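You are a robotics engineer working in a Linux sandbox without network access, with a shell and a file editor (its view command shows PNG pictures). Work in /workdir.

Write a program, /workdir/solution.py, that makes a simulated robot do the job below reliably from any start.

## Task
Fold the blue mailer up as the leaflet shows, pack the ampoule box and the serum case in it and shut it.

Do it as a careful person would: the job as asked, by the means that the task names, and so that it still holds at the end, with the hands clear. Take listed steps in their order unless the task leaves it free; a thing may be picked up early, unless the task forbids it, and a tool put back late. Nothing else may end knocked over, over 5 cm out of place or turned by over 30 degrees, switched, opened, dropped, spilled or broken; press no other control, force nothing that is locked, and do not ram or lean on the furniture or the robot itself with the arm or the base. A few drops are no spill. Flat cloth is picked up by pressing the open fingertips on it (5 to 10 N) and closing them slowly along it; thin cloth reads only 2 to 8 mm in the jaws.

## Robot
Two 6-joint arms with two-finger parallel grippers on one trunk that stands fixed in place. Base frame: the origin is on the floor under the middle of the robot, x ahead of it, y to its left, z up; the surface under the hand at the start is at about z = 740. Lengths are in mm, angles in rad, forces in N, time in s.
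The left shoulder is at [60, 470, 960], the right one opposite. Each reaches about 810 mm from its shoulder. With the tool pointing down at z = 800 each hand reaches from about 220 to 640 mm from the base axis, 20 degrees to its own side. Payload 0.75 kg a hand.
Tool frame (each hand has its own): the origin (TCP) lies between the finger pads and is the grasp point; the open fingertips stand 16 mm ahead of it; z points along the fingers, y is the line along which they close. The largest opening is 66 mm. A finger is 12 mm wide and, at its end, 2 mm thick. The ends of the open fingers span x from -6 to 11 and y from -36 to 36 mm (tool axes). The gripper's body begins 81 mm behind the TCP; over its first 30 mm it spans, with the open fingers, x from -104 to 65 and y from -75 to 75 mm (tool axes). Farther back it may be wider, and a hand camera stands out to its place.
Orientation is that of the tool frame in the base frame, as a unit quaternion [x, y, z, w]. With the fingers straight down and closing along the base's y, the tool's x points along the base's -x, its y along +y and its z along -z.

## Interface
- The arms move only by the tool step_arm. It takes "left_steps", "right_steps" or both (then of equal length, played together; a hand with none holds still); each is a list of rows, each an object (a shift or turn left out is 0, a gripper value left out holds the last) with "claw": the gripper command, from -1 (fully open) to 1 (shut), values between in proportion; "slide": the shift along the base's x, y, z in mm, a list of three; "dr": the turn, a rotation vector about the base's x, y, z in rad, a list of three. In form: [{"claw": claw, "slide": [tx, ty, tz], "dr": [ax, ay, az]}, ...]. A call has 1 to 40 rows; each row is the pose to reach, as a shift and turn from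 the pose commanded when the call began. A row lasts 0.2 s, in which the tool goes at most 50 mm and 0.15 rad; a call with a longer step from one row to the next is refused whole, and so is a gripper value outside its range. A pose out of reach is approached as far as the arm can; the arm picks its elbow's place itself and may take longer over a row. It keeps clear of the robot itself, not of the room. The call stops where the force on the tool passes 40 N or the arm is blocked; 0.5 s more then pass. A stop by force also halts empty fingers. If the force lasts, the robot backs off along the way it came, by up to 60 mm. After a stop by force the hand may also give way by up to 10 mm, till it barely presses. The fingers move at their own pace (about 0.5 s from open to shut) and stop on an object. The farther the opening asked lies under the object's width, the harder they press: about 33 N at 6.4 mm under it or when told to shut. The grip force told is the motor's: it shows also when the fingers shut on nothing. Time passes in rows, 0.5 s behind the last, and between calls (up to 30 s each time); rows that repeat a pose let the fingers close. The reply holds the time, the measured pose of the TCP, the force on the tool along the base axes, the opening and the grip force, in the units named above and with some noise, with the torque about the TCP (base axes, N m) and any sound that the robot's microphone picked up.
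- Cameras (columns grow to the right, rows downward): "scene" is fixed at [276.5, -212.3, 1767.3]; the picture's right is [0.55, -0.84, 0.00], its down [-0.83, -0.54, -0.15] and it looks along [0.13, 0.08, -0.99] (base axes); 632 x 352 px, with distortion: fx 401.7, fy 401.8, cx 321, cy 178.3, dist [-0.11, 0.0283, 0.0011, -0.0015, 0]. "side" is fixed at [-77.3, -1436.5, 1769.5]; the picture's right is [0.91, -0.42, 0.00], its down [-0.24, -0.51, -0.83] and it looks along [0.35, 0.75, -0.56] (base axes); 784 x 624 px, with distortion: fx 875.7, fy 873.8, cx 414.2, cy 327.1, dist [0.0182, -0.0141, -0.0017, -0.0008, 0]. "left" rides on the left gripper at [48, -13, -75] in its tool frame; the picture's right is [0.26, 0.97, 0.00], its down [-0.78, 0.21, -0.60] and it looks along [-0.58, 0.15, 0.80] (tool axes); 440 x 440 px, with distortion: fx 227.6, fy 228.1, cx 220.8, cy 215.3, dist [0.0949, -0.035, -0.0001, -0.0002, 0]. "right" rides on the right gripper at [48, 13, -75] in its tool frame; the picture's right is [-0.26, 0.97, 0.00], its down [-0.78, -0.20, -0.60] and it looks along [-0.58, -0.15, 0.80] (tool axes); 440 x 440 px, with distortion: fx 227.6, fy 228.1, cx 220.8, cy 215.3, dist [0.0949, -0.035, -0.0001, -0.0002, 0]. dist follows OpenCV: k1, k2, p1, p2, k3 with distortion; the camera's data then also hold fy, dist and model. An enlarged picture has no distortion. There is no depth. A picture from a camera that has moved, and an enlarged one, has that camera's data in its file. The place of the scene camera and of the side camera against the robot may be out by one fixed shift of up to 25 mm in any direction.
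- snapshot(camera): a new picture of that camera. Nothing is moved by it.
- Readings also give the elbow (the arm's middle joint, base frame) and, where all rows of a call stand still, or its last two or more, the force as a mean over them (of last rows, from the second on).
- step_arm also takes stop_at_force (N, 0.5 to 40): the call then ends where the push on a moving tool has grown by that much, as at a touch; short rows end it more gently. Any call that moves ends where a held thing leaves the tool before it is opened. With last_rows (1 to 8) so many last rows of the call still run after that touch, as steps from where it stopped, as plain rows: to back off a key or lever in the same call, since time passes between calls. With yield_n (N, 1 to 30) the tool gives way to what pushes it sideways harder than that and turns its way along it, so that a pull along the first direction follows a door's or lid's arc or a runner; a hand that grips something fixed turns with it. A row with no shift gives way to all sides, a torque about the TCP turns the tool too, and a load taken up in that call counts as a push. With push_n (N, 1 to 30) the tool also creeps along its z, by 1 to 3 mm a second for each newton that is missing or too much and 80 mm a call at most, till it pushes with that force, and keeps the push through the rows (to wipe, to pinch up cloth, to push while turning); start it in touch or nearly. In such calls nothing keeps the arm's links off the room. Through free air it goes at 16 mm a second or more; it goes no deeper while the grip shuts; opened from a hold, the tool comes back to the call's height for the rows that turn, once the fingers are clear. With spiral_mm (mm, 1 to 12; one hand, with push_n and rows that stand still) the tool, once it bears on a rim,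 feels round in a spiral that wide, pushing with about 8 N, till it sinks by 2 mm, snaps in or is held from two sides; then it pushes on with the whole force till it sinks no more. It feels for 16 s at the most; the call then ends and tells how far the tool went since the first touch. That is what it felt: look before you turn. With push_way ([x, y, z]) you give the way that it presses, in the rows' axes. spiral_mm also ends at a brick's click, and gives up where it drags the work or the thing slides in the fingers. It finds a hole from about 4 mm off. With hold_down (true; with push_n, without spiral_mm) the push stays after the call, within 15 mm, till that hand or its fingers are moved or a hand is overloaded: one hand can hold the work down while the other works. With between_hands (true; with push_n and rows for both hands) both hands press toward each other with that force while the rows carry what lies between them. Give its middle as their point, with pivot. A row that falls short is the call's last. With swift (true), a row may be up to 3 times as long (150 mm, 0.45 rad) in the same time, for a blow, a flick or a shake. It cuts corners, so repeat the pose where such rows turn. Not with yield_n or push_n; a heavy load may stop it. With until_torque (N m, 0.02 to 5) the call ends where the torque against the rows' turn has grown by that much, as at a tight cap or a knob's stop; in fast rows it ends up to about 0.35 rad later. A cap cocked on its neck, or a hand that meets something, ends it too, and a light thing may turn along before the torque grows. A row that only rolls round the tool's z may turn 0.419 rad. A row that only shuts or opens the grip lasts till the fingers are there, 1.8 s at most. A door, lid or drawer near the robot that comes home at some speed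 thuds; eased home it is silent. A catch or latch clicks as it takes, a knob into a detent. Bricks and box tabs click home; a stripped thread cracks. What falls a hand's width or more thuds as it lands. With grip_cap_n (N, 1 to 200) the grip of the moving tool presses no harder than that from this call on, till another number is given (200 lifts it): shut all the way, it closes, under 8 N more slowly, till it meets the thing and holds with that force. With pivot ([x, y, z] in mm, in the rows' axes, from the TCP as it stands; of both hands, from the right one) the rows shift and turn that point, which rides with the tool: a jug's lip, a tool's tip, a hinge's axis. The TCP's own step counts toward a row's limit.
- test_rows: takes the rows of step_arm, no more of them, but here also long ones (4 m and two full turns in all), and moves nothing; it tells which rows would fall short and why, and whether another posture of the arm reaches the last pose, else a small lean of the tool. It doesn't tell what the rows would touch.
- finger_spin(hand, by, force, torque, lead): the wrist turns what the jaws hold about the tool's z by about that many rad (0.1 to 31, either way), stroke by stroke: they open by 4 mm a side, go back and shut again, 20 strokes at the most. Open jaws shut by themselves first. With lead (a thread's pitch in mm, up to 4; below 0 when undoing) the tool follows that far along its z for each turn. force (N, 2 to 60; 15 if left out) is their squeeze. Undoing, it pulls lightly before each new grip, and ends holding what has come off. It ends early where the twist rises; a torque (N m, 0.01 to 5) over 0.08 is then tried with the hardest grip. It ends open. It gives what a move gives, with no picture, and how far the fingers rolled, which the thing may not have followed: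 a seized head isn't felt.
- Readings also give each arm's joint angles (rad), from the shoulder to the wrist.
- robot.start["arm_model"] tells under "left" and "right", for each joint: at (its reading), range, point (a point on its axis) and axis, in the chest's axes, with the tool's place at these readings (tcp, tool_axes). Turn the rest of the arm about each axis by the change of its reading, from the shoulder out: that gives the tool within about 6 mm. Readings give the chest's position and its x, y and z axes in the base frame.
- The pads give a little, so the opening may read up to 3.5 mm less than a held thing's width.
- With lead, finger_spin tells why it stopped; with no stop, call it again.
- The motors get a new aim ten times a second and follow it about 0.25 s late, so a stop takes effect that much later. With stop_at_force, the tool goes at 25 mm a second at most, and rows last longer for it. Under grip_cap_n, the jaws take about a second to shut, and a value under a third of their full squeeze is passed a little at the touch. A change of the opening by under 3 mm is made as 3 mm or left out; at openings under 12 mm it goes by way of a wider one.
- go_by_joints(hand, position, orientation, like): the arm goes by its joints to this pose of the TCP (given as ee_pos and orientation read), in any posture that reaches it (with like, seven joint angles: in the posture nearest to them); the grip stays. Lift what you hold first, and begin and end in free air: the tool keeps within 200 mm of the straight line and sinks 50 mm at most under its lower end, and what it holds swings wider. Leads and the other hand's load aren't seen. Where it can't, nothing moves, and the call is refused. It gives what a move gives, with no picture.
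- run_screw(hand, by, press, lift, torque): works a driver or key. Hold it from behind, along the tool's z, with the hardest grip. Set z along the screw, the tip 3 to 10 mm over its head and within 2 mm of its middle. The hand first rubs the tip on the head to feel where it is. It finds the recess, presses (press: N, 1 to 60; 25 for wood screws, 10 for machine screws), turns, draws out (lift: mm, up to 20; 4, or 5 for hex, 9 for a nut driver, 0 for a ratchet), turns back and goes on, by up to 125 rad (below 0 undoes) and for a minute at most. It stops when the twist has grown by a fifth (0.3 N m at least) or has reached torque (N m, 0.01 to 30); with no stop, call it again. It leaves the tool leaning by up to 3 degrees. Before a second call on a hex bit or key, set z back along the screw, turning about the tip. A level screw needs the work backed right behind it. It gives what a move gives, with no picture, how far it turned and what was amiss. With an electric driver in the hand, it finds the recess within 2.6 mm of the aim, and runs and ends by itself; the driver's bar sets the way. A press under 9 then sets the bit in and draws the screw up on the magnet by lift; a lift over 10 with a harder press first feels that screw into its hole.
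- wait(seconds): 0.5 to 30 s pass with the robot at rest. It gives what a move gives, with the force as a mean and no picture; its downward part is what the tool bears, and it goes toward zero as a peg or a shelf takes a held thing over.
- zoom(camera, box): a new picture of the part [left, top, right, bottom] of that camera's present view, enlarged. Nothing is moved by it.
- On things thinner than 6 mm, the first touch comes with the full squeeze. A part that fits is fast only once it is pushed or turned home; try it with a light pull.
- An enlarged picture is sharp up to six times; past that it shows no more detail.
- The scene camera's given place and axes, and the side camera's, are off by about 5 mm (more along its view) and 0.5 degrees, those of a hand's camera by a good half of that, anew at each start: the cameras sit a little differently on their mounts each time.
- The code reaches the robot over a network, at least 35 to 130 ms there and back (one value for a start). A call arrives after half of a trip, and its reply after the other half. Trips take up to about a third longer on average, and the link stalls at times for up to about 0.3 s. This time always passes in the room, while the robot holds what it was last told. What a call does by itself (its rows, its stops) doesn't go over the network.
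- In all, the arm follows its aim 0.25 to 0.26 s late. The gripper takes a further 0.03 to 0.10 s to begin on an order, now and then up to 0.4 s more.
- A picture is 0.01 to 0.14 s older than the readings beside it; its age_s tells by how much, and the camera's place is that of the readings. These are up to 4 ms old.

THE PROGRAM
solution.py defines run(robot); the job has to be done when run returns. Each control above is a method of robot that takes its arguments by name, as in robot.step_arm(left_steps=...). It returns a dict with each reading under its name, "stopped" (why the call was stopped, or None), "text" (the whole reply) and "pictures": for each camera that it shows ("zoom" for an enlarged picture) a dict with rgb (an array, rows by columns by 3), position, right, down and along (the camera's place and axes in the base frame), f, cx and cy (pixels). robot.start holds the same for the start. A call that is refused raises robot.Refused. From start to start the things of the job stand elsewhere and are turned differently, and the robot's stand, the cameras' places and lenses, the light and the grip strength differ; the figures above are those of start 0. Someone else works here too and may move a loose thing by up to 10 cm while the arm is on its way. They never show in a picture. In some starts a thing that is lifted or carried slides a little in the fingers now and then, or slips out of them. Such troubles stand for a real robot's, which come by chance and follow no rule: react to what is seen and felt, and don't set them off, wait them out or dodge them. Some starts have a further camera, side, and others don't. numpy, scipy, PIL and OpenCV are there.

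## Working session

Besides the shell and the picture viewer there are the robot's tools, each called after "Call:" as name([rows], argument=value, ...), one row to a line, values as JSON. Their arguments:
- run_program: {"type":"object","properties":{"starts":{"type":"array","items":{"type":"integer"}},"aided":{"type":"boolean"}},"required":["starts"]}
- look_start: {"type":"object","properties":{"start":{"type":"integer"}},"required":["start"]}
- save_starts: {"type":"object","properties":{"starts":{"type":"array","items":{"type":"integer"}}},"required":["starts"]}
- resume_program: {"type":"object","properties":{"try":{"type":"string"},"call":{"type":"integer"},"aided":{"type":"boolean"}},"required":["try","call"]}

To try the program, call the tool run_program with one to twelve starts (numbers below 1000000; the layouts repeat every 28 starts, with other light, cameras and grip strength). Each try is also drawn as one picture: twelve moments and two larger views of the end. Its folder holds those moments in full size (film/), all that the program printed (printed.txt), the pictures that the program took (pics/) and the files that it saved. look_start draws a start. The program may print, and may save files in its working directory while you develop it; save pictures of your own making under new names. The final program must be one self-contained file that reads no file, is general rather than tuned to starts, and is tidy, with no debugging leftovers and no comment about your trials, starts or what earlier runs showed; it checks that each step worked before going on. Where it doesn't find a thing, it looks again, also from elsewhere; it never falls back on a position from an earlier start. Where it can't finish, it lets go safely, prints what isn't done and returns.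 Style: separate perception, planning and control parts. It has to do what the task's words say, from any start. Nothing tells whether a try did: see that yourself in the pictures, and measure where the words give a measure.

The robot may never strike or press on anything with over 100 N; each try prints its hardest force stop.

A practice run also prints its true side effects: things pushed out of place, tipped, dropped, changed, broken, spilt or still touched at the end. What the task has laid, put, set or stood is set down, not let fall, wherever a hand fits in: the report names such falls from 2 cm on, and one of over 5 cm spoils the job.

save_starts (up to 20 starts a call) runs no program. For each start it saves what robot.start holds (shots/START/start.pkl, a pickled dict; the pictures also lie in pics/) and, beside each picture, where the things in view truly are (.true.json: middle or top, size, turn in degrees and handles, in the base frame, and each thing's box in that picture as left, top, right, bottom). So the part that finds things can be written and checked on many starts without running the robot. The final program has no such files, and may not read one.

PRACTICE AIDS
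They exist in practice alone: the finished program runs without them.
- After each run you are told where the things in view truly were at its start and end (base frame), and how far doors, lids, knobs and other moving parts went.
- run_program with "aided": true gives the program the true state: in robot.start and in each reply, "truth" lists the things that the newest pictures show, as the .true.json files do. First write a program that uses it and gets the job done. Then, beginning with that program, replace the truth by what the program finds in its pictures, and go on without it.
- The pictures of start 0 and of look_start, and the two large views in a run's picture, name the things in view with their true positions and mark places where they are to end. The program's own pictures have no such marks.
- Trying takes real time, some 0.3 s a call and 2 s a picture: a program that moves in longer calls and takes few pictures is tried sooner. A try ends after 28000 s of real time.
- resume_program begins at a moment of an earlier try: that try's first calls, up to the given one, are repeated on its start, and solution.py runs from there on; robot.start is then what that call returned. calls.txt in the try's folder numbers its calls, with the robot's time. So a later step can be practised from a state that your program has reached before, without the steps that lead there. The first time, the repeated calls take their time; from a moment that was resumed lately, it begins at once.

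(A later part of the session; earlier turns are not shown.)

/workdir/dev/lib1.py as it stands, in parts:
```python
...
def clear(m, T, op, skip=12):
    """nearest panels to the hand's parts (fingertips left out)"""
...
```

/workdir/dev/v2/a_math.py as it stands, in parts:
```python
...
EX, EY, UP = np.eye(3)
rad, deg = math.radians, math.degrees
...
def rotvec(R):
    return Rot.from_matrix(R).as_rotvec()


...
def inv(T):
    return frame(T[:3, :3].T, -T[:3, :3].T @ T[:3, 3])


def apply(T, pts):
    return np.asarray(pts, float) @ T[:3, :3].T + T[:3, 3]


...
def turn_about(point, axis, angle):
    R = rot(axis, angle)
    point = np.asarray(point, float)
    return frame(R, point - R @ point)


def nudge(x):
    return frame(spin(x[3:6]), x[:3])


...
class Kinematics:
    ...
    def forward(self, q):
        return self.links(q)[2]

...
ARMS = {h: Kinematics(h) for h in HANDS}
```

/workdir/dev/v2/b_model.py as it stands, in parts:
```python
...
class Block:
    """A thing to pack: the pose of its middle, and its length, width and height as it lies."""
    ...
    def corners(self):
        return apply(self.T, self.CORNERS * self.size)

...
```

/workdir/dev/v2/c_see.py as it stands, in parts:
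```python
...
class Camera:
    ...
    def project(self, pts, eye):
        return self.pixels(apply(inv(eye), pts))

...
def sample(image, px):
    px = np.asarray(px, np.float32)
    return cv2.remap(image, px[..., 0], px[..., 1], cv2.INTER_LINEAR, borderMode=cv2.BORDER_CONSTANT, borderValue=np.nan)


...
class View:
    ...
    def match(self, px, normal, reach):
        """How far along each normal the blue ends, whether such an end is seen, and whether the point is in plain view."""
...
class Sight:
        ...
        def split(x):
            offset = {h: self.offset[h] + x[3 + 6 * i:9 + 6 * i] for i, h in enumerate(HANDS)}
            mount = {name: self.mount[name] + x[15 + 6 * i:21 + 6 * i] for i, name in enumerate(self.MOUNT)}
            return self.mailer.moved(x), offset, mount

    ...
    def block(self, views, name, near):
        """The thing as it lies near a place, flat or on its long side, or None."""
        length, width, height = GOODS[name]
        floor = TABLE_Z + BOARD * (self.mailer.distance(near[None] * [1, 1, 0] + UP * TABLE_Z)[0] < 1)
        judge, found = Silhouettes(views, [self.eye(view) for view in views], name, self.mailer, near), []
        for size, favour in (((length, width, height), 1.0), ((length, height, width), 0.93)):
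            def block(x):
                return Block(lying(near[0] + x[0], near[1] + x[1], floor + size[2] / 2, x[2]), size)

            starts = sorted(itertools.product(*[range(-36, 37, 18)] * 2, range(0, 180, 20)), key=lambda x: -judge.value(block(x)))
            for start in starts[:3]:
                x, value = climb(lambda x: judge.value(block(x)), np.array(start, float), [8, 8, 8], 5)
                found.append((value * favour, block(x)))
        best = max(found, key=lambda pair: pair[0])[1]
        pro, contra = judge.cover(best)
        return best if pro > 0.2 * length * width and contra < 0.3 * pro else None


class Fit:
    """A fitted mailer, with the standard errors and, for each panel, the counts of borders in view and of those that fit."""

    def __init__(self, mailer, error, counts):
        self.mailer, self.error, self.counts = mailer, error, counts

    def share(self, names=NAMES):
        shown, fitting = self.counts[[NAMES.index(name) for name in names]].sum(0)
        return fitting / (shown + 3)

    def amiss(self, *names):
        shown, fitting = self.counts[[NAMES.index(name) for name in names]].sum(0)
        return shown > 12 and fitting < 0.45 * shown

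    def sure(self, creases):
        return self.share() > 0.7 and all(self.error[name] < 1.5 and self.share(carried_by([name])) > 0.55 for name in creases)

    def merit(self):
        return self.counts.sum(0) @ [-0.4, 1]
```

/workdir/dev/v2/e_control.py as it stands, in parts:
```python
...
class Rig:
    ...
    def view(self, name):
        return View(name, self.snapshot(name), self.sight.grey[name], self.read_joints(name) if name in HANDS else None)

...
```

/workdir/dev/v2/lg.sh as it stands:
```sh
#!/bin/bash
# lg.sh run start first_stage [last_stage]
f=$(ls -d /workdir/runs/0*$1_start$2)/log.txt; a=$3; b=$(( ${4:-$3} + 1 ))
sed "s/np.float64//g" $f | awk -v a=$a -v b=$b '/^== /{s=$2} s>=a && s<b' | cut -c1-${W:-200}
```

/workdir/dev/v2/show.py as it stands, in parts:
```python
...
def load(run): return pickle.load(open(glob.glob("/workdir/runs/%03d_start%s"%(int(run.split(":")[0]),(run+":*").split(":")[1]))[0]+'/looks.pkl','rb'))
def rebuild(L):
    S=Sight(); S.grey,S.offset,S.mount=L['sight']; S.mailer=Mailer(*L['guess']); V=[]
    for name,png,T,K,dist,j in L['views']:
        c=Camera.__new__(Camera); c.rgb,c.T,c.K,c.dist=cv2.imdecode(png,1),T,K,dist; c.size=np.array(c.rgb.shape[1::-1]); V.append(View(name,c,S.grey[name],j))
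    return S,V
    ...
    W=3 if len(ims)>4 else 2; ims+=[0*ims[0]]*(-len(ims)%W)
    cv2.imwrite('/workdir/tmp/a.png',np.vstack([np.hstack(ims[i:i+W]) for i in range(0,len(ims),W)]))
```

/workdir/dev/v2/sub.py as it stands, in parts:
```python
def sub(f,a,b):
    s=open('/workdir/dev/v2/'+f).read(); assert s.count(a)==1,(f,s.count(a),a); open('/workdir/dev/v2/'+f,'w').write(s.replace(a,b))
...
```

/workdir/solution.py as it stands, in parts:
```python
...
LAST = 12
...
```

```bash
cd /workdir; cat dev/v2/dry.py dev/v2/t_follow.py dev/v2/sub.py
```

```text
"""kinematic dry run of the real program: reach, routes, clearances"""
import pickle, json, glob, sys, time, traceback
exec(''.join(open('/workdir/dev/v2/'+f).read() for f in ('a_math.py','b_model.py','c_see.py','d_plan.py','e_control.py','f_job.py')))
np.set_printoptions(precision=1, suppress=True, linewidth=200)
Rig.SAG=Rig.SAG*0; Rig.FRICTION=Rig.FRICTION*0; Rig.STIFFNESS=Rig.STIFFNESS*1e4
def where(): return '/'.join(f.name for f in traceback.extract_stack() if f.filename=='<string>' and f.name not in ('run','<lambda>','play','swing','perform','fold','act','work','approach'))
class Fake:
    Refused=KeyError
    def __init__(s,n):
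        s.start=pickle.load(open(f'/workdir/shots/{n}/start.pkl','rb')); s.now=dict(s.start); s.calls=s.rows=s.pics=0; s.T={}; s.said=set()
        s.truth={}
        for f in glob.glob(f'/workdir/shots/{n}/pics/*.true.json'):
            d=json.load(open(f))
            for t in (d if isinstance(d,list) else d.get('things',d)): s.truth[t['name']]=t
    def put(s,h,T):
        s.T[h]=T; q=posture(h,T); s.now=dict(s.now); s.now[h+'_ee_pos']=T[:3,3]; s.now[h+'_orientation']=Rot.from_matrix(T[:3,:3]).as_quat(); s.now[h+'_joint angles']=np.insert(q,2,0); return q
    def go_by_joints(s,hand,position,orientation,like): s.put(hand,frame(Rot.from_quat(orientation).as_matrix(),position)); return s.now
    def wait(s,seconds): return s.now
    def snapshot(s,camera): return s.start
    def step_arm(s,left_steps=None,right_steps=None,**k):
        s.calls+=1; S={h:v for h,v in (('left',left_steps),('right',right_steps)) if v}; T0=dict(s.T); n=len(next(iter(S.values()))); assert 0<n<=40; s.rows+=n
        w=dict(q4=9,limit=9,reach=999,hands=999,low=999,stand=999,jump=0)
        for i in range(n):
            for h,v in S.items():
                T=frame(spin(v[i]['dr'])@T0[h][:3,:3],T0[h][:3,3]+v[i]['slide']); d=gap(T,s.T[h]); assert d[0]<50 and d[1]<.15
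                q0=np.delete(s.now[h+'_joint angles'],2); q=s.put(h,T)
                if 'claw' in v[i]:
                    op=33*(1-v[i]['claw']); s.now[h+'_opening']=op if not('pick' in where() and op<48) else 50
                w['jump']=min(w['jump'],-np.abs(q-q0).max()); w['q4']=min(w['q4'],q[4]); w['limit']=min(w['limit'],ARMS[h].margin(q)); w['reach']=min(w['reach'],606-np.linalg.norm(ARMS[h].links(q)[1]-ARMS[h].shoulder))
                P=hull(T,s.now[h+'_opening']); w['low']=min(w['low'],apply(T,PALM)[:,2].min()-740); w['stand']=min(w['stand'],np.maximum(P[:,0]-185,P[:,2]-835).min())
            if i%3==0 or i==n-1: w['hands']=min(w['hands'],cKDTree(hull(s.T['left'],s.now['left_opening'])).query(hull(s.T['right'],s.now['right_opening']),distance_upper_bound=60)[0].min())
        bad=['%s %.2f'%(k,w[k]) for k,lim in dict(q4=.25,limit=.1,reach=10,hands=30,low=12,stand=12,jump=-.3).items() if w[k]<lim]
        if bad: s.say('%s %s'%(list(S),bad))
        return s.now
    def say(s,t):
        m='   %s: %s'%(where(),t)
        if m not in s.said and (not BRIEF or 'make_room' in m or 'pack' in m or '!' in m): print(m); s.said.add(m)
_route=Room.route
def route(self,a,b,op):
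    p=_route(self,a,b,op); f=self.shortfall(np.vstack([a,p]),op)
    if f>0: R.say('route %s short %.0f'%(self.hand,f))
    return p
Room.route=route
def survey(self):
    for h in HANDS: self.rig.anchor(h)
    t=R.truth['blue mailer']; self.sight.mailer=Mailer(lying(*t['centre'][:2],740,t['yaw']))
    for h in HANDS: survey_postures(h,self.sight.mailer)
    self.blocks={n:Block(lying(*R.truth[n]['centre'],R.truth[n]['yaw']),GOODS[n]) for n in GOODS}
def look(self,hand,parts=()):
    self.sight.mailer.angles={k:np.float64(v) for k,v in self.sight.mailer.angles.items()}; b=self.bench(hand); V=list(self.rig.room(hand).vantages(self.sight.mailer.middle([b.name(p) for p in parts] or ['base']))); R.pics+=2
    if len(V)<3: R.say('%s only %d vantages %s'%('!' if not V else '',len(V),parts))
    for T in V[:1]: self.rig.travel(hand,T,OPEN)
def find(self,name):
    for h,T in list(lookouts(HANDS if name=='ampoule box' else HANDS[::-1]))[:1]: self.rig.travel(h,T,OPEN)
    self.last=name; return self.blocks[name]
_sd=Job.set_down
def set_down(self,hand,place,height):
    _sd(self,hand,place,height); self.blocks[self.last]=Block(shifted(place,UP*9),GOODS[self.last]); R.say('carried '+self.last) if height<90 and BRIEF else 0
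_work=Job.work
def work(self,hand,planner,outcome,*a):
    _work(self,hand,planner,outcome,*a)
    if planner is plan_shove: self.blocks['ampoule box']=Block(self.sight.mailer.T@lying(-44,4,12,90),GOODS['ampoule box'])
_withdraw=Job.withdraw
def withdraw(self):
    if 'guarded' in where(): R.say('! '+self.trouble); traceback.print_exc(limit=-3) if not BRIEF else 0
    _withdraw(self)
Job.survey,Job.look,Job.find,Job.set_down,Job.work,Job.withdraw=survey,look,find,set_down,work,withdraw
Job.glance=lambda s:True; Job.inspect=lambda s,h,n,near:s.blocks[n]
starts=[int(a) for a in sys.argv[1:]]
for k,n in enumerate(starts):
    BRIEF=k>0; R=Fake(n); t=time.time(); print('start',n)
    if BRIEF:
        _st=getattr(Job,'_st',None) or Job.stages; Job._st=_st; Job.stages=lambda s:_st(s)[:2]+_st(s)[10:11]*0
    run(R); print('  calls',R.calls,'rows',R.rows,'pics',R.pics,'cpu %.0f'%(time.time()-t))
"""t_follow.py run [calls..] : redo the logged looks offline"""
import sys,time
sys.argv,A=sys.argv[:1],sys.argv[1:]
exec(open('/workdir/dev/v2/show.py').read().split("if __name__")[0])
def short(n): return ''.join(w[0] for w in n.split()).upper() if ' ' in n else n
def told(m,FRESH,TRUTH):
    t=FRESH.get('blue mailer'); s='at %.0f %.0f %.0f'%(*m.T[:2,3],heading(m.T))
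    if t: s+=' err %.1f %.1f %.1f'%(*(m.T[:2,3]-t['centre'][:2]),heading(m.T)-t['yaw'])
    tr={n:t['now'] for n,t in FRESH.items() if 'now' in t}; A=dict(m.angles)
    for h in HANDS:
        A[h+' inner']+=A.pop(h+' top')
        if h+' inner' in tr: tr[h+' inner']+=TRUTH.get(h+' top',{}).get('now',0)
    return s+''.join(' *%s=%.0f/%.0f'%(short(n),A[n],tr[n]) for n in A if n in tr and abs(tr[n]-A[n])>5)
if __name__=='__main__':
  for L in load(A[0]):
    if 'fit' not in L or (A[1:] and str(L['n']) not in A[1:]): continue
    S,V=rebuild(L); t=time.process_time()
    fit=S.follow(V,S.mailer,[crease_ways(d) for d in L['doubts']],lambda:V[0])
    print(L['n'],len(V),'sh %.2f cpu %.1f'%(fit.share(),time.process_time()-t),told(fit.mailer,L['truth'],L['old']))
def sub(f,a,b):
    s=open('/workdir/dev/v2/'+f).read(); assert s.count(a)==1,(f,s.count(a),a); open('/workdir/dev/v2/'+f,'w').write(s.replace(a,b))
def between(f,a,b,new):
    s=open('/workdir/dev/v2/'+f).read(); i=s.index(a); j=s.index(b,i+1); open('/workdir/dev/v2/'+f,'w').write(s[:i]+new+s[j:])
```

```bash
cd /workdir/dev/v2; for s in 0 2 5 6 7 9; do echo START $s; W=170 ./lg.sh 66 $s 4 | head -22; done
```

```text
START 0
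== 4 folding the front wall (call 232, t 450)
 233 > left holds floor back
 240 look r v2 sh 0.97 0.98~0.7 at 376 -59 -89 err -3.6 -0.4 -0.4 front=-1/0
 240 > right pry ('front',)
 255 look r v2 sh 0.95 0.98~0.8 at 379 -60 -89 err -3.4 -0.9 0.4 front=-0/0
 255 > right pry ('front',)
   STOPPED call 259 stopped in row 5 (left hand): the force on the tool passed its limit at 40 N (the readings are from after the  [0.4, 1.9, 3.7] [-3.9, -1.3, 0.8] ['act
 259 WITHDRAW stopped in row 5 (left hand): the force on the tool passed its limit at 40 N (the readings
 270 look r v2 sh 0.95 at 379 -59 -88 err -4.4 -0.3 -0.2
 270 > left holds floor back
 277 look r v2 sh 0.96 0.98~0.7 at 380 -65 -88 err -3.5 -0.1 0.1 front=-1/0
 277 > right pry ('front',)
 292 look r v2 sh 0.94 0.96~0.6 at 380 -66 -87 err -3.6 -0.9 -0.2 front=18/18
 292 > right front 
 302 look r v2 sh 0.94 0.95~0.3 at 379 -66 -87 err -4.6 -1.5 -0.1 front=70/69
START 2
== 4 folding the front wall (call 232, t 453)
 233 > left holds floor back
 240 look r v2 sh 0.96 0.96~0.7 at 381 -61 -90 err 1.8 -1.5 -0.8 front=-2/0
 240 > right pry ('front',)
   STOPPED call 245 stopped in row 2 (left hand): the force on the tool passed its limit at 40 N (the readings are from after the  [-0.6, 2.5, 6.5] [-2.7, -2.4, 1.8] ['ac
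 245 WITHDRAW stopped in row 2 (left hand): the force on the tool passed its limit at 40 N (the readings
 256 look r v2 sh 0.95 at 384 -62 -89 err 2.0 -2.7 -0.4
 256 > left holds floor back
 263 look r v2 sh 0.95 0.96~0.7 at 384 -71 -89 err 2.5 -1.6 -0.2 front=-1/1
 263 > right pry ('front',)
 278 look r v2 sh 0.93 0.92~0.6 at 385 -72 -89 err 3.0 -2.5 -0.9 front=14/15
 281 > left holds floor back
 288 look r v2 sh 0.92 0.90~0.6 at 384 -68 -89 err 2.8 -2.2 -1.1 front=14/15
 288 > right front 
 298 look r v2 sh 0.90 0.86~0.3 at 382 -69 -89 err 1.4 -2.9 -0.8 front=68/68
START 5
== 4 folding the front wall (call 213, t 411)
 214 > left holds floor back
 221 look r v2 sh 0.90 0.97~0.6 at 373 -59 -89 err 5.6 1.7 0.7 front=-1/0
 221 > right pry ('front',)
 236 look r v2 sh 0.85 0.87~0.6 at 373 -60 -89 err 4.1 1.1 0.3 front=17/17
 236 > right front 
 246 look r v2 sh 0.84 0.81~0.3 at 373 -59 -88 err 4.4 1.7 0.9 front=67/67
START 6
== 4 folding the front wall (call 228, t 441)
 229 > left holds floor back
 236 look r v2 sh 0.97 0.98~0.6 at 378 -60 -90 err -0.4 -2.7 -0.0 front=-0/0
 236 > right pry ('front',)
 251 look r v2 sh 0.95 0.97~0.6 at 378 -59 -90 err 0.3 -3.4 0.3 front=15/16
 251 > right front 
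 261 look r v2 sh 0.93 0.90~0.3 at 377 -59 -90 err -0.7 -3.3 -0.6 front=68/68
START 7
== 4 folding the front wall (call 261, t 496)
 262 > left holds floor back
 269 look r v2 sh 0.95 0.97~0.6 at 376 -60 -90 err 7.9 4.5 0.3 front=-1/0
 269 > right pry ('front',)
 284 look r v2 sh 0.91 0.86~0.8 at 376 -61 -90 err 7.9 4.0 0.4 front=-1/0
 284 > right pry ('front',)
   STOPPED call 294 stopped in row 3 (left hand): the force on the tool passed its limit at 40 N (the readings are from after the  [2.3, -1.5, -0.5] [-2.5, -2.1, 2.1] ['a
 294 WITHDRAW stopped in row 3 (left hand): the force on the tool passed its limit at 40 N (the readings
 305 look r v2 sh 0.95 at 375 -60 -89 err 7.7 4.5 0.3
 305 > left holds floor back
 312 look r v2 sh 0.96 0.97~0.6 at 376 -64 -89 err 8.9 4.6 0.2 front=-1/1
 312 > right pry ('front',)
 327 look r v2 sh 0.91 0.86~0.8 at 376 -65 -89 err 7.9 3.6 0.4 front=-1/-0
 327 > right pry ('front',)
 342 look r v2 sh 0.90 0.86~0.8 at 376 -65 -89 err 8.0 3.7 0.4 front=-1/0
 342 > right pry ('front',)
 357 look r v2 sh 0.91 0.86~0.6 at 377 -65 -88 err 8.8 3.6 0.7 front=19/20
 357 > right front 
 367 look r v2 sh 0.91 0.89~0.3 at 376 -65 -88 err 7.8 4.2 0.8 front=69/69
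START 9
== 4 folding the front wall (call 212, t 406)
 213 > left holds floor back
 220 look r v2 sh 0.92 0.98~0.6 at 376 -62 -89 err -1.6 -2.8 -0.3 front=-1/0
 220 > right pry ('front',)
 235 look r v2 sh 0.86 0.86~0.6 at 378 -61 -89 err -0.9 -3.2 -0.8 front=15/15
 235 > right front 
 245 look r v2 sh 0.87 0.89~0.3 at 378 -61 -88 err -2.3 -2.6 -0.5 front=67/67
```

```bash
cd /workdir/dev/v2; grep -a -h "grip \|STOPPED" /workdir/runs/066*/log.txt | cut -c1-150; python3 - <<'E'
import sys
sys.argv=['x']
exec(open('/workdir/dev/v2/show.py').read().split("if __name__")[0])
ims=[]
for run in ('66:5','66:7'):
    for L in load(run):
        if 'held' in L and (run,L['n']) in [('66:5',n) for n in range(455,472)]+[('66:5',n) for n in range(570,590)]+[('66:7',n) for n in range(70,82)]:
            S,V=rebuild(L); im=np.ascontiguousarray(V[1].rgb.clip(0,255).astype(np.uint8)[:,:,::-1]); im=cv2.resize(im,(330,330)); cv2.putText(im,run+' '+str(L['n']),(5,20),0,.6,(0,0,255),2); ims.append(im)
print(len(ims)); ims=ims[:12]; ims+=[0*ims[0]]*(-len(ims)%4)
cv2.imwrite('/workdir/tmp/a.png',np.vstack([np.hstack(ims[i:i+4]) for i in range(0,len(ims),4)]))
E
```

```text
 58 grip 50.4 held [ 4.9 -0.6 10.8] true [ 5.9 -3.5 11. ] 0
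 61 grip 50.4 held [ 4.9 -0.6 10.8] true [ 5.9 -4.1 10.5] 0
 65 grip 50.4 held [ 4.9 -0.6 10.8] true [ 7.9  2.  11.4] 0
   STOPPED call 259 stopped in row 5 (left hand): the force on the tool passed its limit at 40 N (the readings are from after the  [0.4, 1.9, 3.7] [-3
 60 grip 50.4 held [ 5.1 -0.5 10.8] true [ 3.5 -1.9 10.4] 0
 63 grip 50.4 held [ 5.1 -0.5 10.8] true [ 2.8 -3.1 10.6] 0
 67 grip 50.4 held [ 5.1 -0.5 10.8] true [ 5.7 -3.6 12.6] 0
   STOPPED call 245 stopped in row 2 (left hand): the force on the tool passed its limit at 40 N (the readings are from after the  [-0.6, 2.5, 6.5] [-
 518 grip 50.4 held [ 3.6 -0.6 10.9] true [ 4.3 -4.2 11.1] 0
 521 grip 50.4 held [ 3.6 -0.6 10.9] true [ 4.3 -4.  10.7] 0
 525 grip 50.4 held [ 3.6 -0.6 10.9] true [ 2.6 -2.3  9.7] 0
 564 grip 50.0 held [ 3.6 -0.6 11.6] true [-0.8 -2.5 10.5] 0
 567 grip 50.0 held [ 3.6 -0.6 11.6] true [-0.1 -3.4 10. ] 1
 571 grip 50.0 held [ 3.6 -0.6 11.6] true [-2.4 -2.  10.2] 0
 59 grip 50.4 held [ 4.9 -0.4 12.2] true [ 2.9  4.1 11.7] 0
 62 grip 50.4 held [ 4.9 -0.4 12.2] true [ 3.4  3.4 11.5] 0
 66 grip 50.4 held [ 4.9 -0.4 12.2] true [ 0.9  0.6 12.6] 1
 462 grip 50.4 held [ 5.2  1.7 11.6] true [ 1.8  1.1 10.8] 0
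 465 grip 50.4 held [ 5.2  1.7 11.6] true [ 2.5  1.2 11. ] 0
 469 grip 50.4 held [ 5.2  1.7 11.6] true [1.8 2.3 7.8] 24
   STOPPED call 470 stopped in row 7 (left hand): the force on the tool passed its limit at 40 N (the readings are from after the  [1.6, -2.9, 5.0] [0
 516 grip 50.4 held [ 5.  -0.7 10.6] true [2.4 2.2 9.9] 180
 519 grip 50.4 held [ 5.  -0.7 10.6] true [2.4 1.7 9.2] 180
 523 grip 50.4 held [ 5.  -0.7 10.6] true [2.8 2.8 9.6] 180
 574 grip 50.0 held [ 3.   1.3 10.7] true [-0.7 -6.   9.9] 0
 577 grip 50.0 held [ 3.   1.3 10.7] true [ 0.  -6.4  8.9] 1
 582 grip 50.0 held [ 3.   1.3 10.7] true [0.5 2.7 9.9] 1
 58 grip 50.0 held [4.8 1.  9.8] true [ 5.2 -1.4  9.9] 0
 61 grip 50.0 held [4.8 1.  9.8] true [ 5.2 -1.6  8.8] 0
 65 grip 50.0 held [4.8 1.  9.8] true [ 5.4 -2.2 10.9] 0
 479 grip 50.0 held [ 4.7  1.5 10.1] true [ 5.7 -1.7 10.3] 0
 482 grip 50.0 held [ 4.7  1.5 10.1] true [ 4.9 -1.4 10.3] 1
 486 grip 50.0 held [ 4.7  1.5 10.1] true [ 4.3 -1.1 12.7] 1
 525 grip 50.0 held [2.  0.  9.7] true [-0.8  4.   9. ] 0
 528 grip 50.0 held [2.  0.  9.7] true [-0.4  3.8 10.1] 0
 533 grip 50.0 held [2.  0.  9.7] true [ 0.8 -4.1 11.2] 18
 73 grip 50.6 held [ 3.8  1.5 10. ] true [ 5.6 -4.4 10.4] 0
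 76 grip 50.6 held [ 3.8  1.5 10. ] true [ 5.4 -4.4 10.5] 0
 80 grip 50.6 held [ 3.8  1.5 10. ] true [-6.7  1.4 19.4] 3
   STOPPED call 294 stopped in row 3 (left hand): the force on the tool passed its limit at 40 N (the readings are from after the  [2.3, -1.5, -0.5] [
 58 grip 50.4 held [2.7 1.3 9.1] true [ 3.1 -0.9  9.3] 0
 61 grip 50.4 held [2.7 1.3 9.1] true [ 2.5 -1.7  9.2] 0
 65 grip 50.4 held [2.7 1.3 9.1] true [ 3.8 -2.6  9.6] 1
 464 grip 50.4 held [ 3.7  1.6 10.2] true [ 4.7 -2.3 10.5] 0
 467 grip 50.4 held [ 3.7  1.6 10.2] true [ 4.  -2.1 10.8] 0
 471 grip 50.4 held [ 3.7  1.6 10.2] true [ 4.7 -1.  12.6] 1
 510 grip 49.9 held [ 4.2 -1.2 10.9] true [ 1.4 -3.  10.2] 0
 513 grip 49.9 held [ 4.2 -1.2 10.9] true [ 1.3 -2.6 10.1] 0
 517 grip 49.9 held [ 4.2 -1.2 10.9] true [ 3.5 -1.4 12.3] 0
9
```

View /workdir/tmp/a.png

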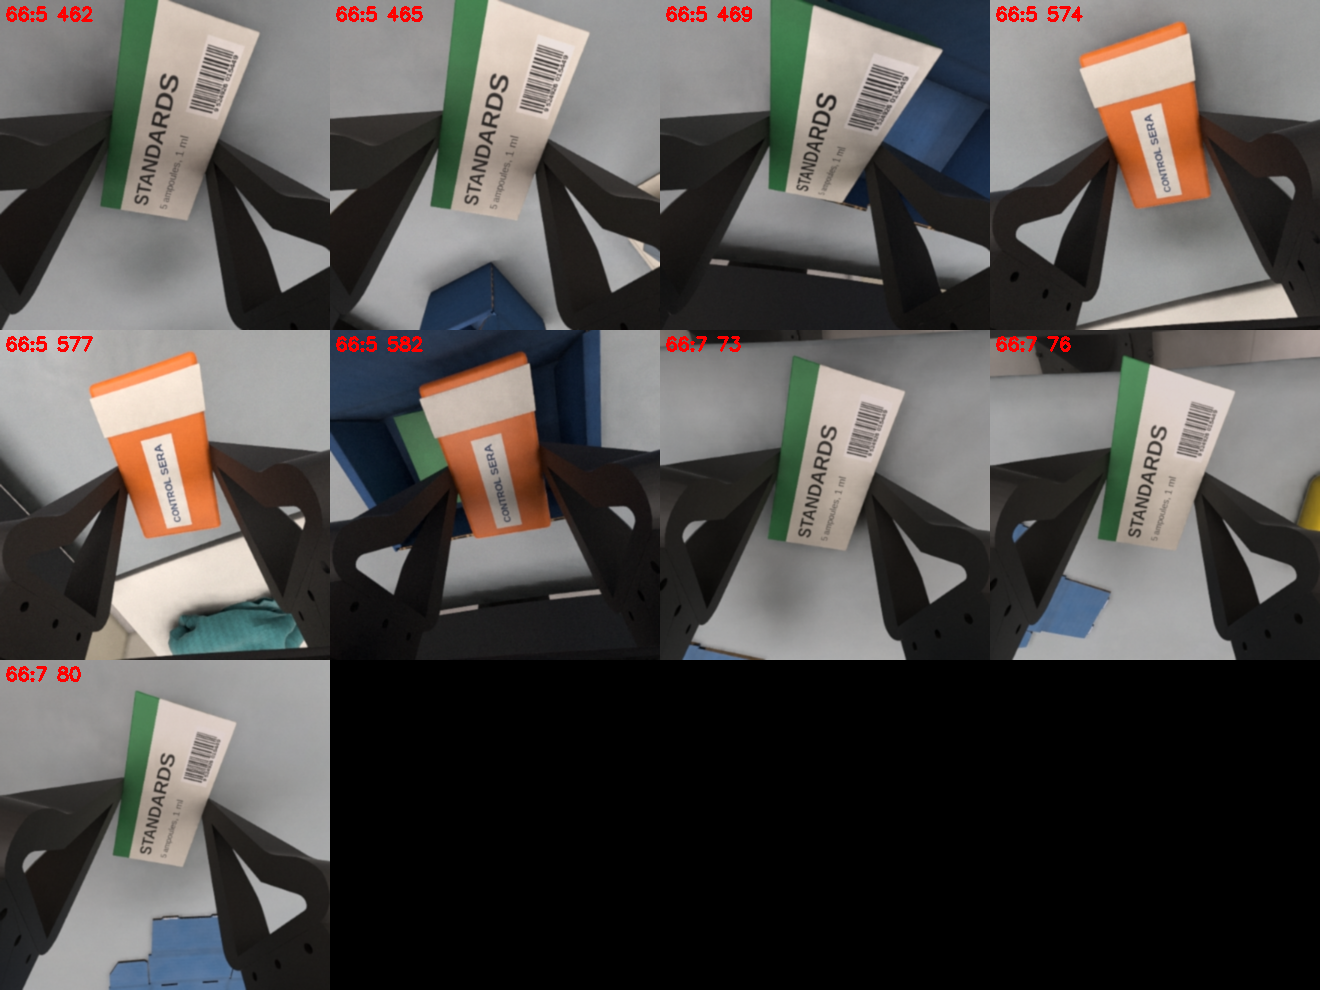

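```bash
cd /workdir/dev/v2; cp -r /workdir/dev/v2 /workdir/dev/v2_run66; cat > /tmp/e1.py <<'E'
from sub import *
# ---- perception: slip in the fingers
sub('c_see.py', '''        return best if pro > 0.2 * length * width and contra < 0.3 * pro else None
''', '''        return best if pro > 0.2 * length * width and contra < 0.3 * pro else None

    def slid(self, load, before, now):
        """How a load sits in the fingers now, told from the print on its top in two pictures of that hand; None if they don't match."""
        eye = inv(ARMS[before.name].forward(before.joints + self.offset[before.name])) @ self.eye(before)
        top = np.stack(np.meshgrid(np.linspace(-0.48, 0.48, 56), np.linspace(-0.46, 0.46, 30), 0.5), -1).reshape(-1, 3) * load.size

        def moved(x):
            return nudge([x[0], 0, x[1], 0, 0, 0]) @ turn_about(load.T[:3, 3], EY, rad(x[2])) @ load.T

        def matcher(blur):
            old, new = (cv2.GaussianBlur(view.rgb.mean(2), (0, 0), blur) for view in (before, now))
            known = sample(old, before.cam.project(apply(load.T, top), eye)[None])[0]

            def likeness(x):
                seen = sample(new, now.cam.project(apply(moved(x), top), eye)[None])[0]
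                both = np.isfinite(known + seen)
                return np.corrcoef(known[both], seen[both])[0, 1] if both.mean() > 0.4 else -1.0
            return likeness

        coarse, fine = matcher(5.0), matcher(1.5)
        starts = sorted(np.array(list(itertools.product(range(-20, 21, 5), range(-4, 13, 4), range(-40, 41, 10))), float), key=coarse)
        x, likeness = max((climb(fine, climb(coarse, x, [2, 2, 4], 3)[0], [1, 1, 2]) for x in (np.zeros(3), *starts[-4:])), key=lambda pair: pair[1])
        return Block(moved(x), load.size) if likeness > 0.7 else None
''')
E
python3 /tmp/e1.py; cat > t_slid.py <<'E'
import sys,time
A=sys.argv[1:]; sys.argv=['x']
exec(open('/workdir/dev/v2/show.py').read().split("if __name__")[0])
np.set_printoptions(precision=1,suppress=True)
_c=climb; LAST=[]
def climb(*a):
    r=_c(*a); LAST.append(r[1]); return r
for run in A:
    ref=None
    for L in load(run):
        if 'held' not in L: continue
        S,V=rebuild(L); hand,T,LT,size,t=L['held']
        if ref is None or L['n']-ref[0]>12: ref=(L['n'],Block(LT,size),V[1]); continue
        t0=time.process_time(); LAST.clear(); b=S.slid(ref[1],ref[2],V[1])
        print(run,L['n'],t['name'][:5],None if b is None else (b.T[:3,3]-ref[1].T[:3,3],np.degrees(rotvec(b.T[:3,:3]@ref[1].T[:3,:3].T))[1].round(1)),'ncc',np.round(LAST[1::2],2).tolist(),'true tilt',t['tilt'],'cpu %.1f'%(time.process_time()-t0))
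E
python3 t_slid.py 66:5 66:6 66:7 66:2 66:9
```

```text
Traceback (most recent call last):
  File "/tmp/e1.py", line 1, in <module>
    from sub import *
ModuleNotFoundError: No module named 'sub'
Traceback (most recent call last):
  File "/workdir/dev/v2/t_slid.py", line 14, in <module>
    t0=time.process_time(); LAST.clear(); b=S.slid(ref[1],ref[2],V[1])
                                            ^^^^^^
AttributeError: 'Sight' object has no attribute 'slid'
```

```bash
cd /workdir/dev/v2; PYTHONPATH=. python3 /tmp/e1.py; python3 t_slid.py 66:5 66:6 66:7 66:2 66:9
```

```text
66:5 62 ampou (array([0., 0., 0.]), np.float64(0.0)) ncc [1.0, 1.0, 1.0, 1.0, 1.0] true tilt 0 cpu 0.1
66:5 66 ampou (array([2.5, 0. , 6.9]), np.float64(19.2)) ncc [0.93, 0.93, 0.93, 0.93, 0.93] true tilt 1 cpu 0.2
66:5 465 ampou (array([0., 0., 0.]), np.float64(0.0)) ncc [1.0, 1.0, 1.0, 1.0, 1.0] true tilt 0 cpu 0.1
66:5 469 ampou (array([-1.1,  0. , -1.8]), np.float64(24.2)) ncc [0.96, 0.96, 0.96, 0.96, 0.96] true tilt 24 cpu 0.2
66:5 519 ampou (array([0.2, 0. , 4.4]), np.float64(2.5)) ncc [0.99, 0.99, 0.99, 0.99, 0.99] true tilt 180 cpu 0.2
66:5 523 ampou (array([1.9, 0. , 0.6]), np.float64(4.8)) ncc [0.99, 0.99, 0.99, 0.99, 0.99] true tilt 180 cpu 0.2
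66:5 577 serum (array([-0.1,  0. ,  0.4]), np.float64(-0.3)) ncc [1.0, 1.0, 1.0, 1.0, 1.0] true tilt 1 cpu 0.2
66:5 582 serum (array([-0.1,  0. , -0.4]), np.float64(1.8)) ncc [0.9, 0.9, 0.9, 0.9, 0.9] true tilt 1 cpu 0.2
66:6 61 ampou (array([0., 0., 0.]), np.float64(0.0)) ncc [1.0, 1.0, 1.0, 1.0, 1.0] true tilt 0 cpu 0.1
66:6 65 ampou (array([ 0.1,  0. , -0.1]), np.float64(0.2)) ncc [1.0, 1.0, 1.0, 1.0, 1.0] true tilt 0 cpu 0.2
66:6 482 ampou (array([0., 0., 0.]), np.float64(0.0)) ncc [1.0, 1.0, 1.0, 1.0, 1.0] true tilt 1 cpu 0.1
66:6 486 ampou (array([-0.2,  0. ,  0.2]), np.float64(-0.5)) ncc [0.92, 0.84, 0.92, 0.92, 0.92] true tilt 1 cpu 0.2
66:6 528 serum (array([-0.4,  0. ,  0.9]), np.float64(-0.5)) ncc [1.0, 1.0, 1.0, 1.0, 1.0] true tilt 0 cpu 0.2
66:6 533 serum (array([2.5, 0. , 3.2]), np.float64(25.2)) ncc [0.91, 0.87, 0.91, 0.91, 0.91] true tilt 18 cpu 0.2
66:7 76 ampou (array([0., 0., 0.]), np.float64(0.0)) ncc [1.0, 1.0, 1.0, 1.0, 1.0] true tilt 0 cpu 0.1
66:7 80 ampou (array([-0.8,  0. , 15. ]), np.float64(12.2)) ncc [0.95, 0.94, 0.94, 0.94, 0.95] true tilt 3 cpu 0.2
66:2 63 ampou (array([0., 0., 0.]), np.float64(0.2)) ncc [1.0, 1.0, 1.0, 1.0, 1.0] true tilt 0 cpu 0.1
66:2 67 ampou (array([2.5, 0. , 6.4]), np.float64(18.8)) ncc [0.91, 0.91, 0.91, 0.91, 0.91] true tilt 0 cpu 0.2
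66:2 521 ampou (array([0., 0., 0.]), np.float64(0.0)) ncc [0.99, 0.99, 0.99, 0.99, 0.99] true tilt 0 cpu 0.1
66:2 525 ampou (array([ 0.2,  0. , -0.5]), np.float64(0.0)) ncc [0.93, 0.93, 0.93, 0.93, 0.93] true tilt 0 cpu 0.2
66:2 567 serum (array([-0.1,  0. ,  0.2]), np.float64(0.0)) ncc [0.98, 0.98, 0.98, 0.98, 0.98] true tilt 1 cpu 0.2
66:2 571 serum (array([-0.5,  0. ,  0.5]), np.float64(-2.3)) ncc [0.85, 0.85, 0.85, 0.85, 0.85] true tilt 0 cpu 0.3
66:9 61 ampou (array([0., 0., 0.]), np.float64(0.0)) ncc [1.0, 1.0, 1.0, 1.0, 1.0] true tilt 0 cpu 0.1
66:9 65 ampou (array([2. , 0. , 7.5]), np.float64(18.0)) ncc [0.92, 0.92, 0.92, 0.92, 0.92] true tilt 1 cpu 0.2
66:9 467 ampou (array([0., 0., 0.]), np.float64(0.0)) ncc [1.0, 1.0, 1.0, 1.0, 1.0] true tilt 0 cpu 0.1
66:9 471 ampou (array([-0.2,  0. ,  0.2]), np.float64(-0.3)) ncc [0.9, 0.9, 0.9, 0.86, 0.9] true tilt 1 cpu 0.2
66:9 513 serum (array([0. , 0. , 0.2]), np.float64(0.5)) ncc [0.98, 0.98, 0.98, 0.98, 0.98] true tilt 0 cpu 0.2
66:9 517 serum (array([-0.6,  0. ,  0.8]), np.float64(-0.2)) ncc [0.86, 0.86, 0.86, 0.86, 0.86] true tilt 0 cpu 0.2
```

```bash
cd /workdir/dev/v2; python3 - <<'E'
import sys
sys.argv=['x']
exec(open('/workdir/dev/v2/show.py').read().split("if __name__")[0])
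ims=[]
for run,ns in (('66:5',(59,66)),('66:2',(60,67)),('66:6',(525,533)),('66:7',(73,80))):
    for L in load(run):
        if 'held' in L and L['n'] in ns:
            S,V=rebuild(L); im=np.ascontiguousarray(V[1].rgb.clip(0,255).astype(np.uint8)[:,:,::-1])
            hand,T,LT,size,t=L['held']
            if L['n']==ns[0]: ref=(Block(LT,size),V[1]); b=ref[0]
            else: b=S.slid(*ref,V[1])
            eye=inv(ARMS[hand].forward(V[1].joints+S.offset[hand]))@S.eye(V[1])
            for p in V[1].cam.project(b.corners()[1::2],eye): cv2.circle(im,tuple(int(x) for x in p),4,(0,0,255),-1)
            im=cv2.resize(im,(330,330)); cv2.putText(im,run+' '+str(L['n']),(5,20),0,.6,(0,0,255),2); ims.append(im)
cv2.imwrite('/workdir/tmp/a.png',np.vstack([np.hstack(ims[i:i+4]) for i in range(0,len(ims),4)]))
E
```

```text
(no output)
```

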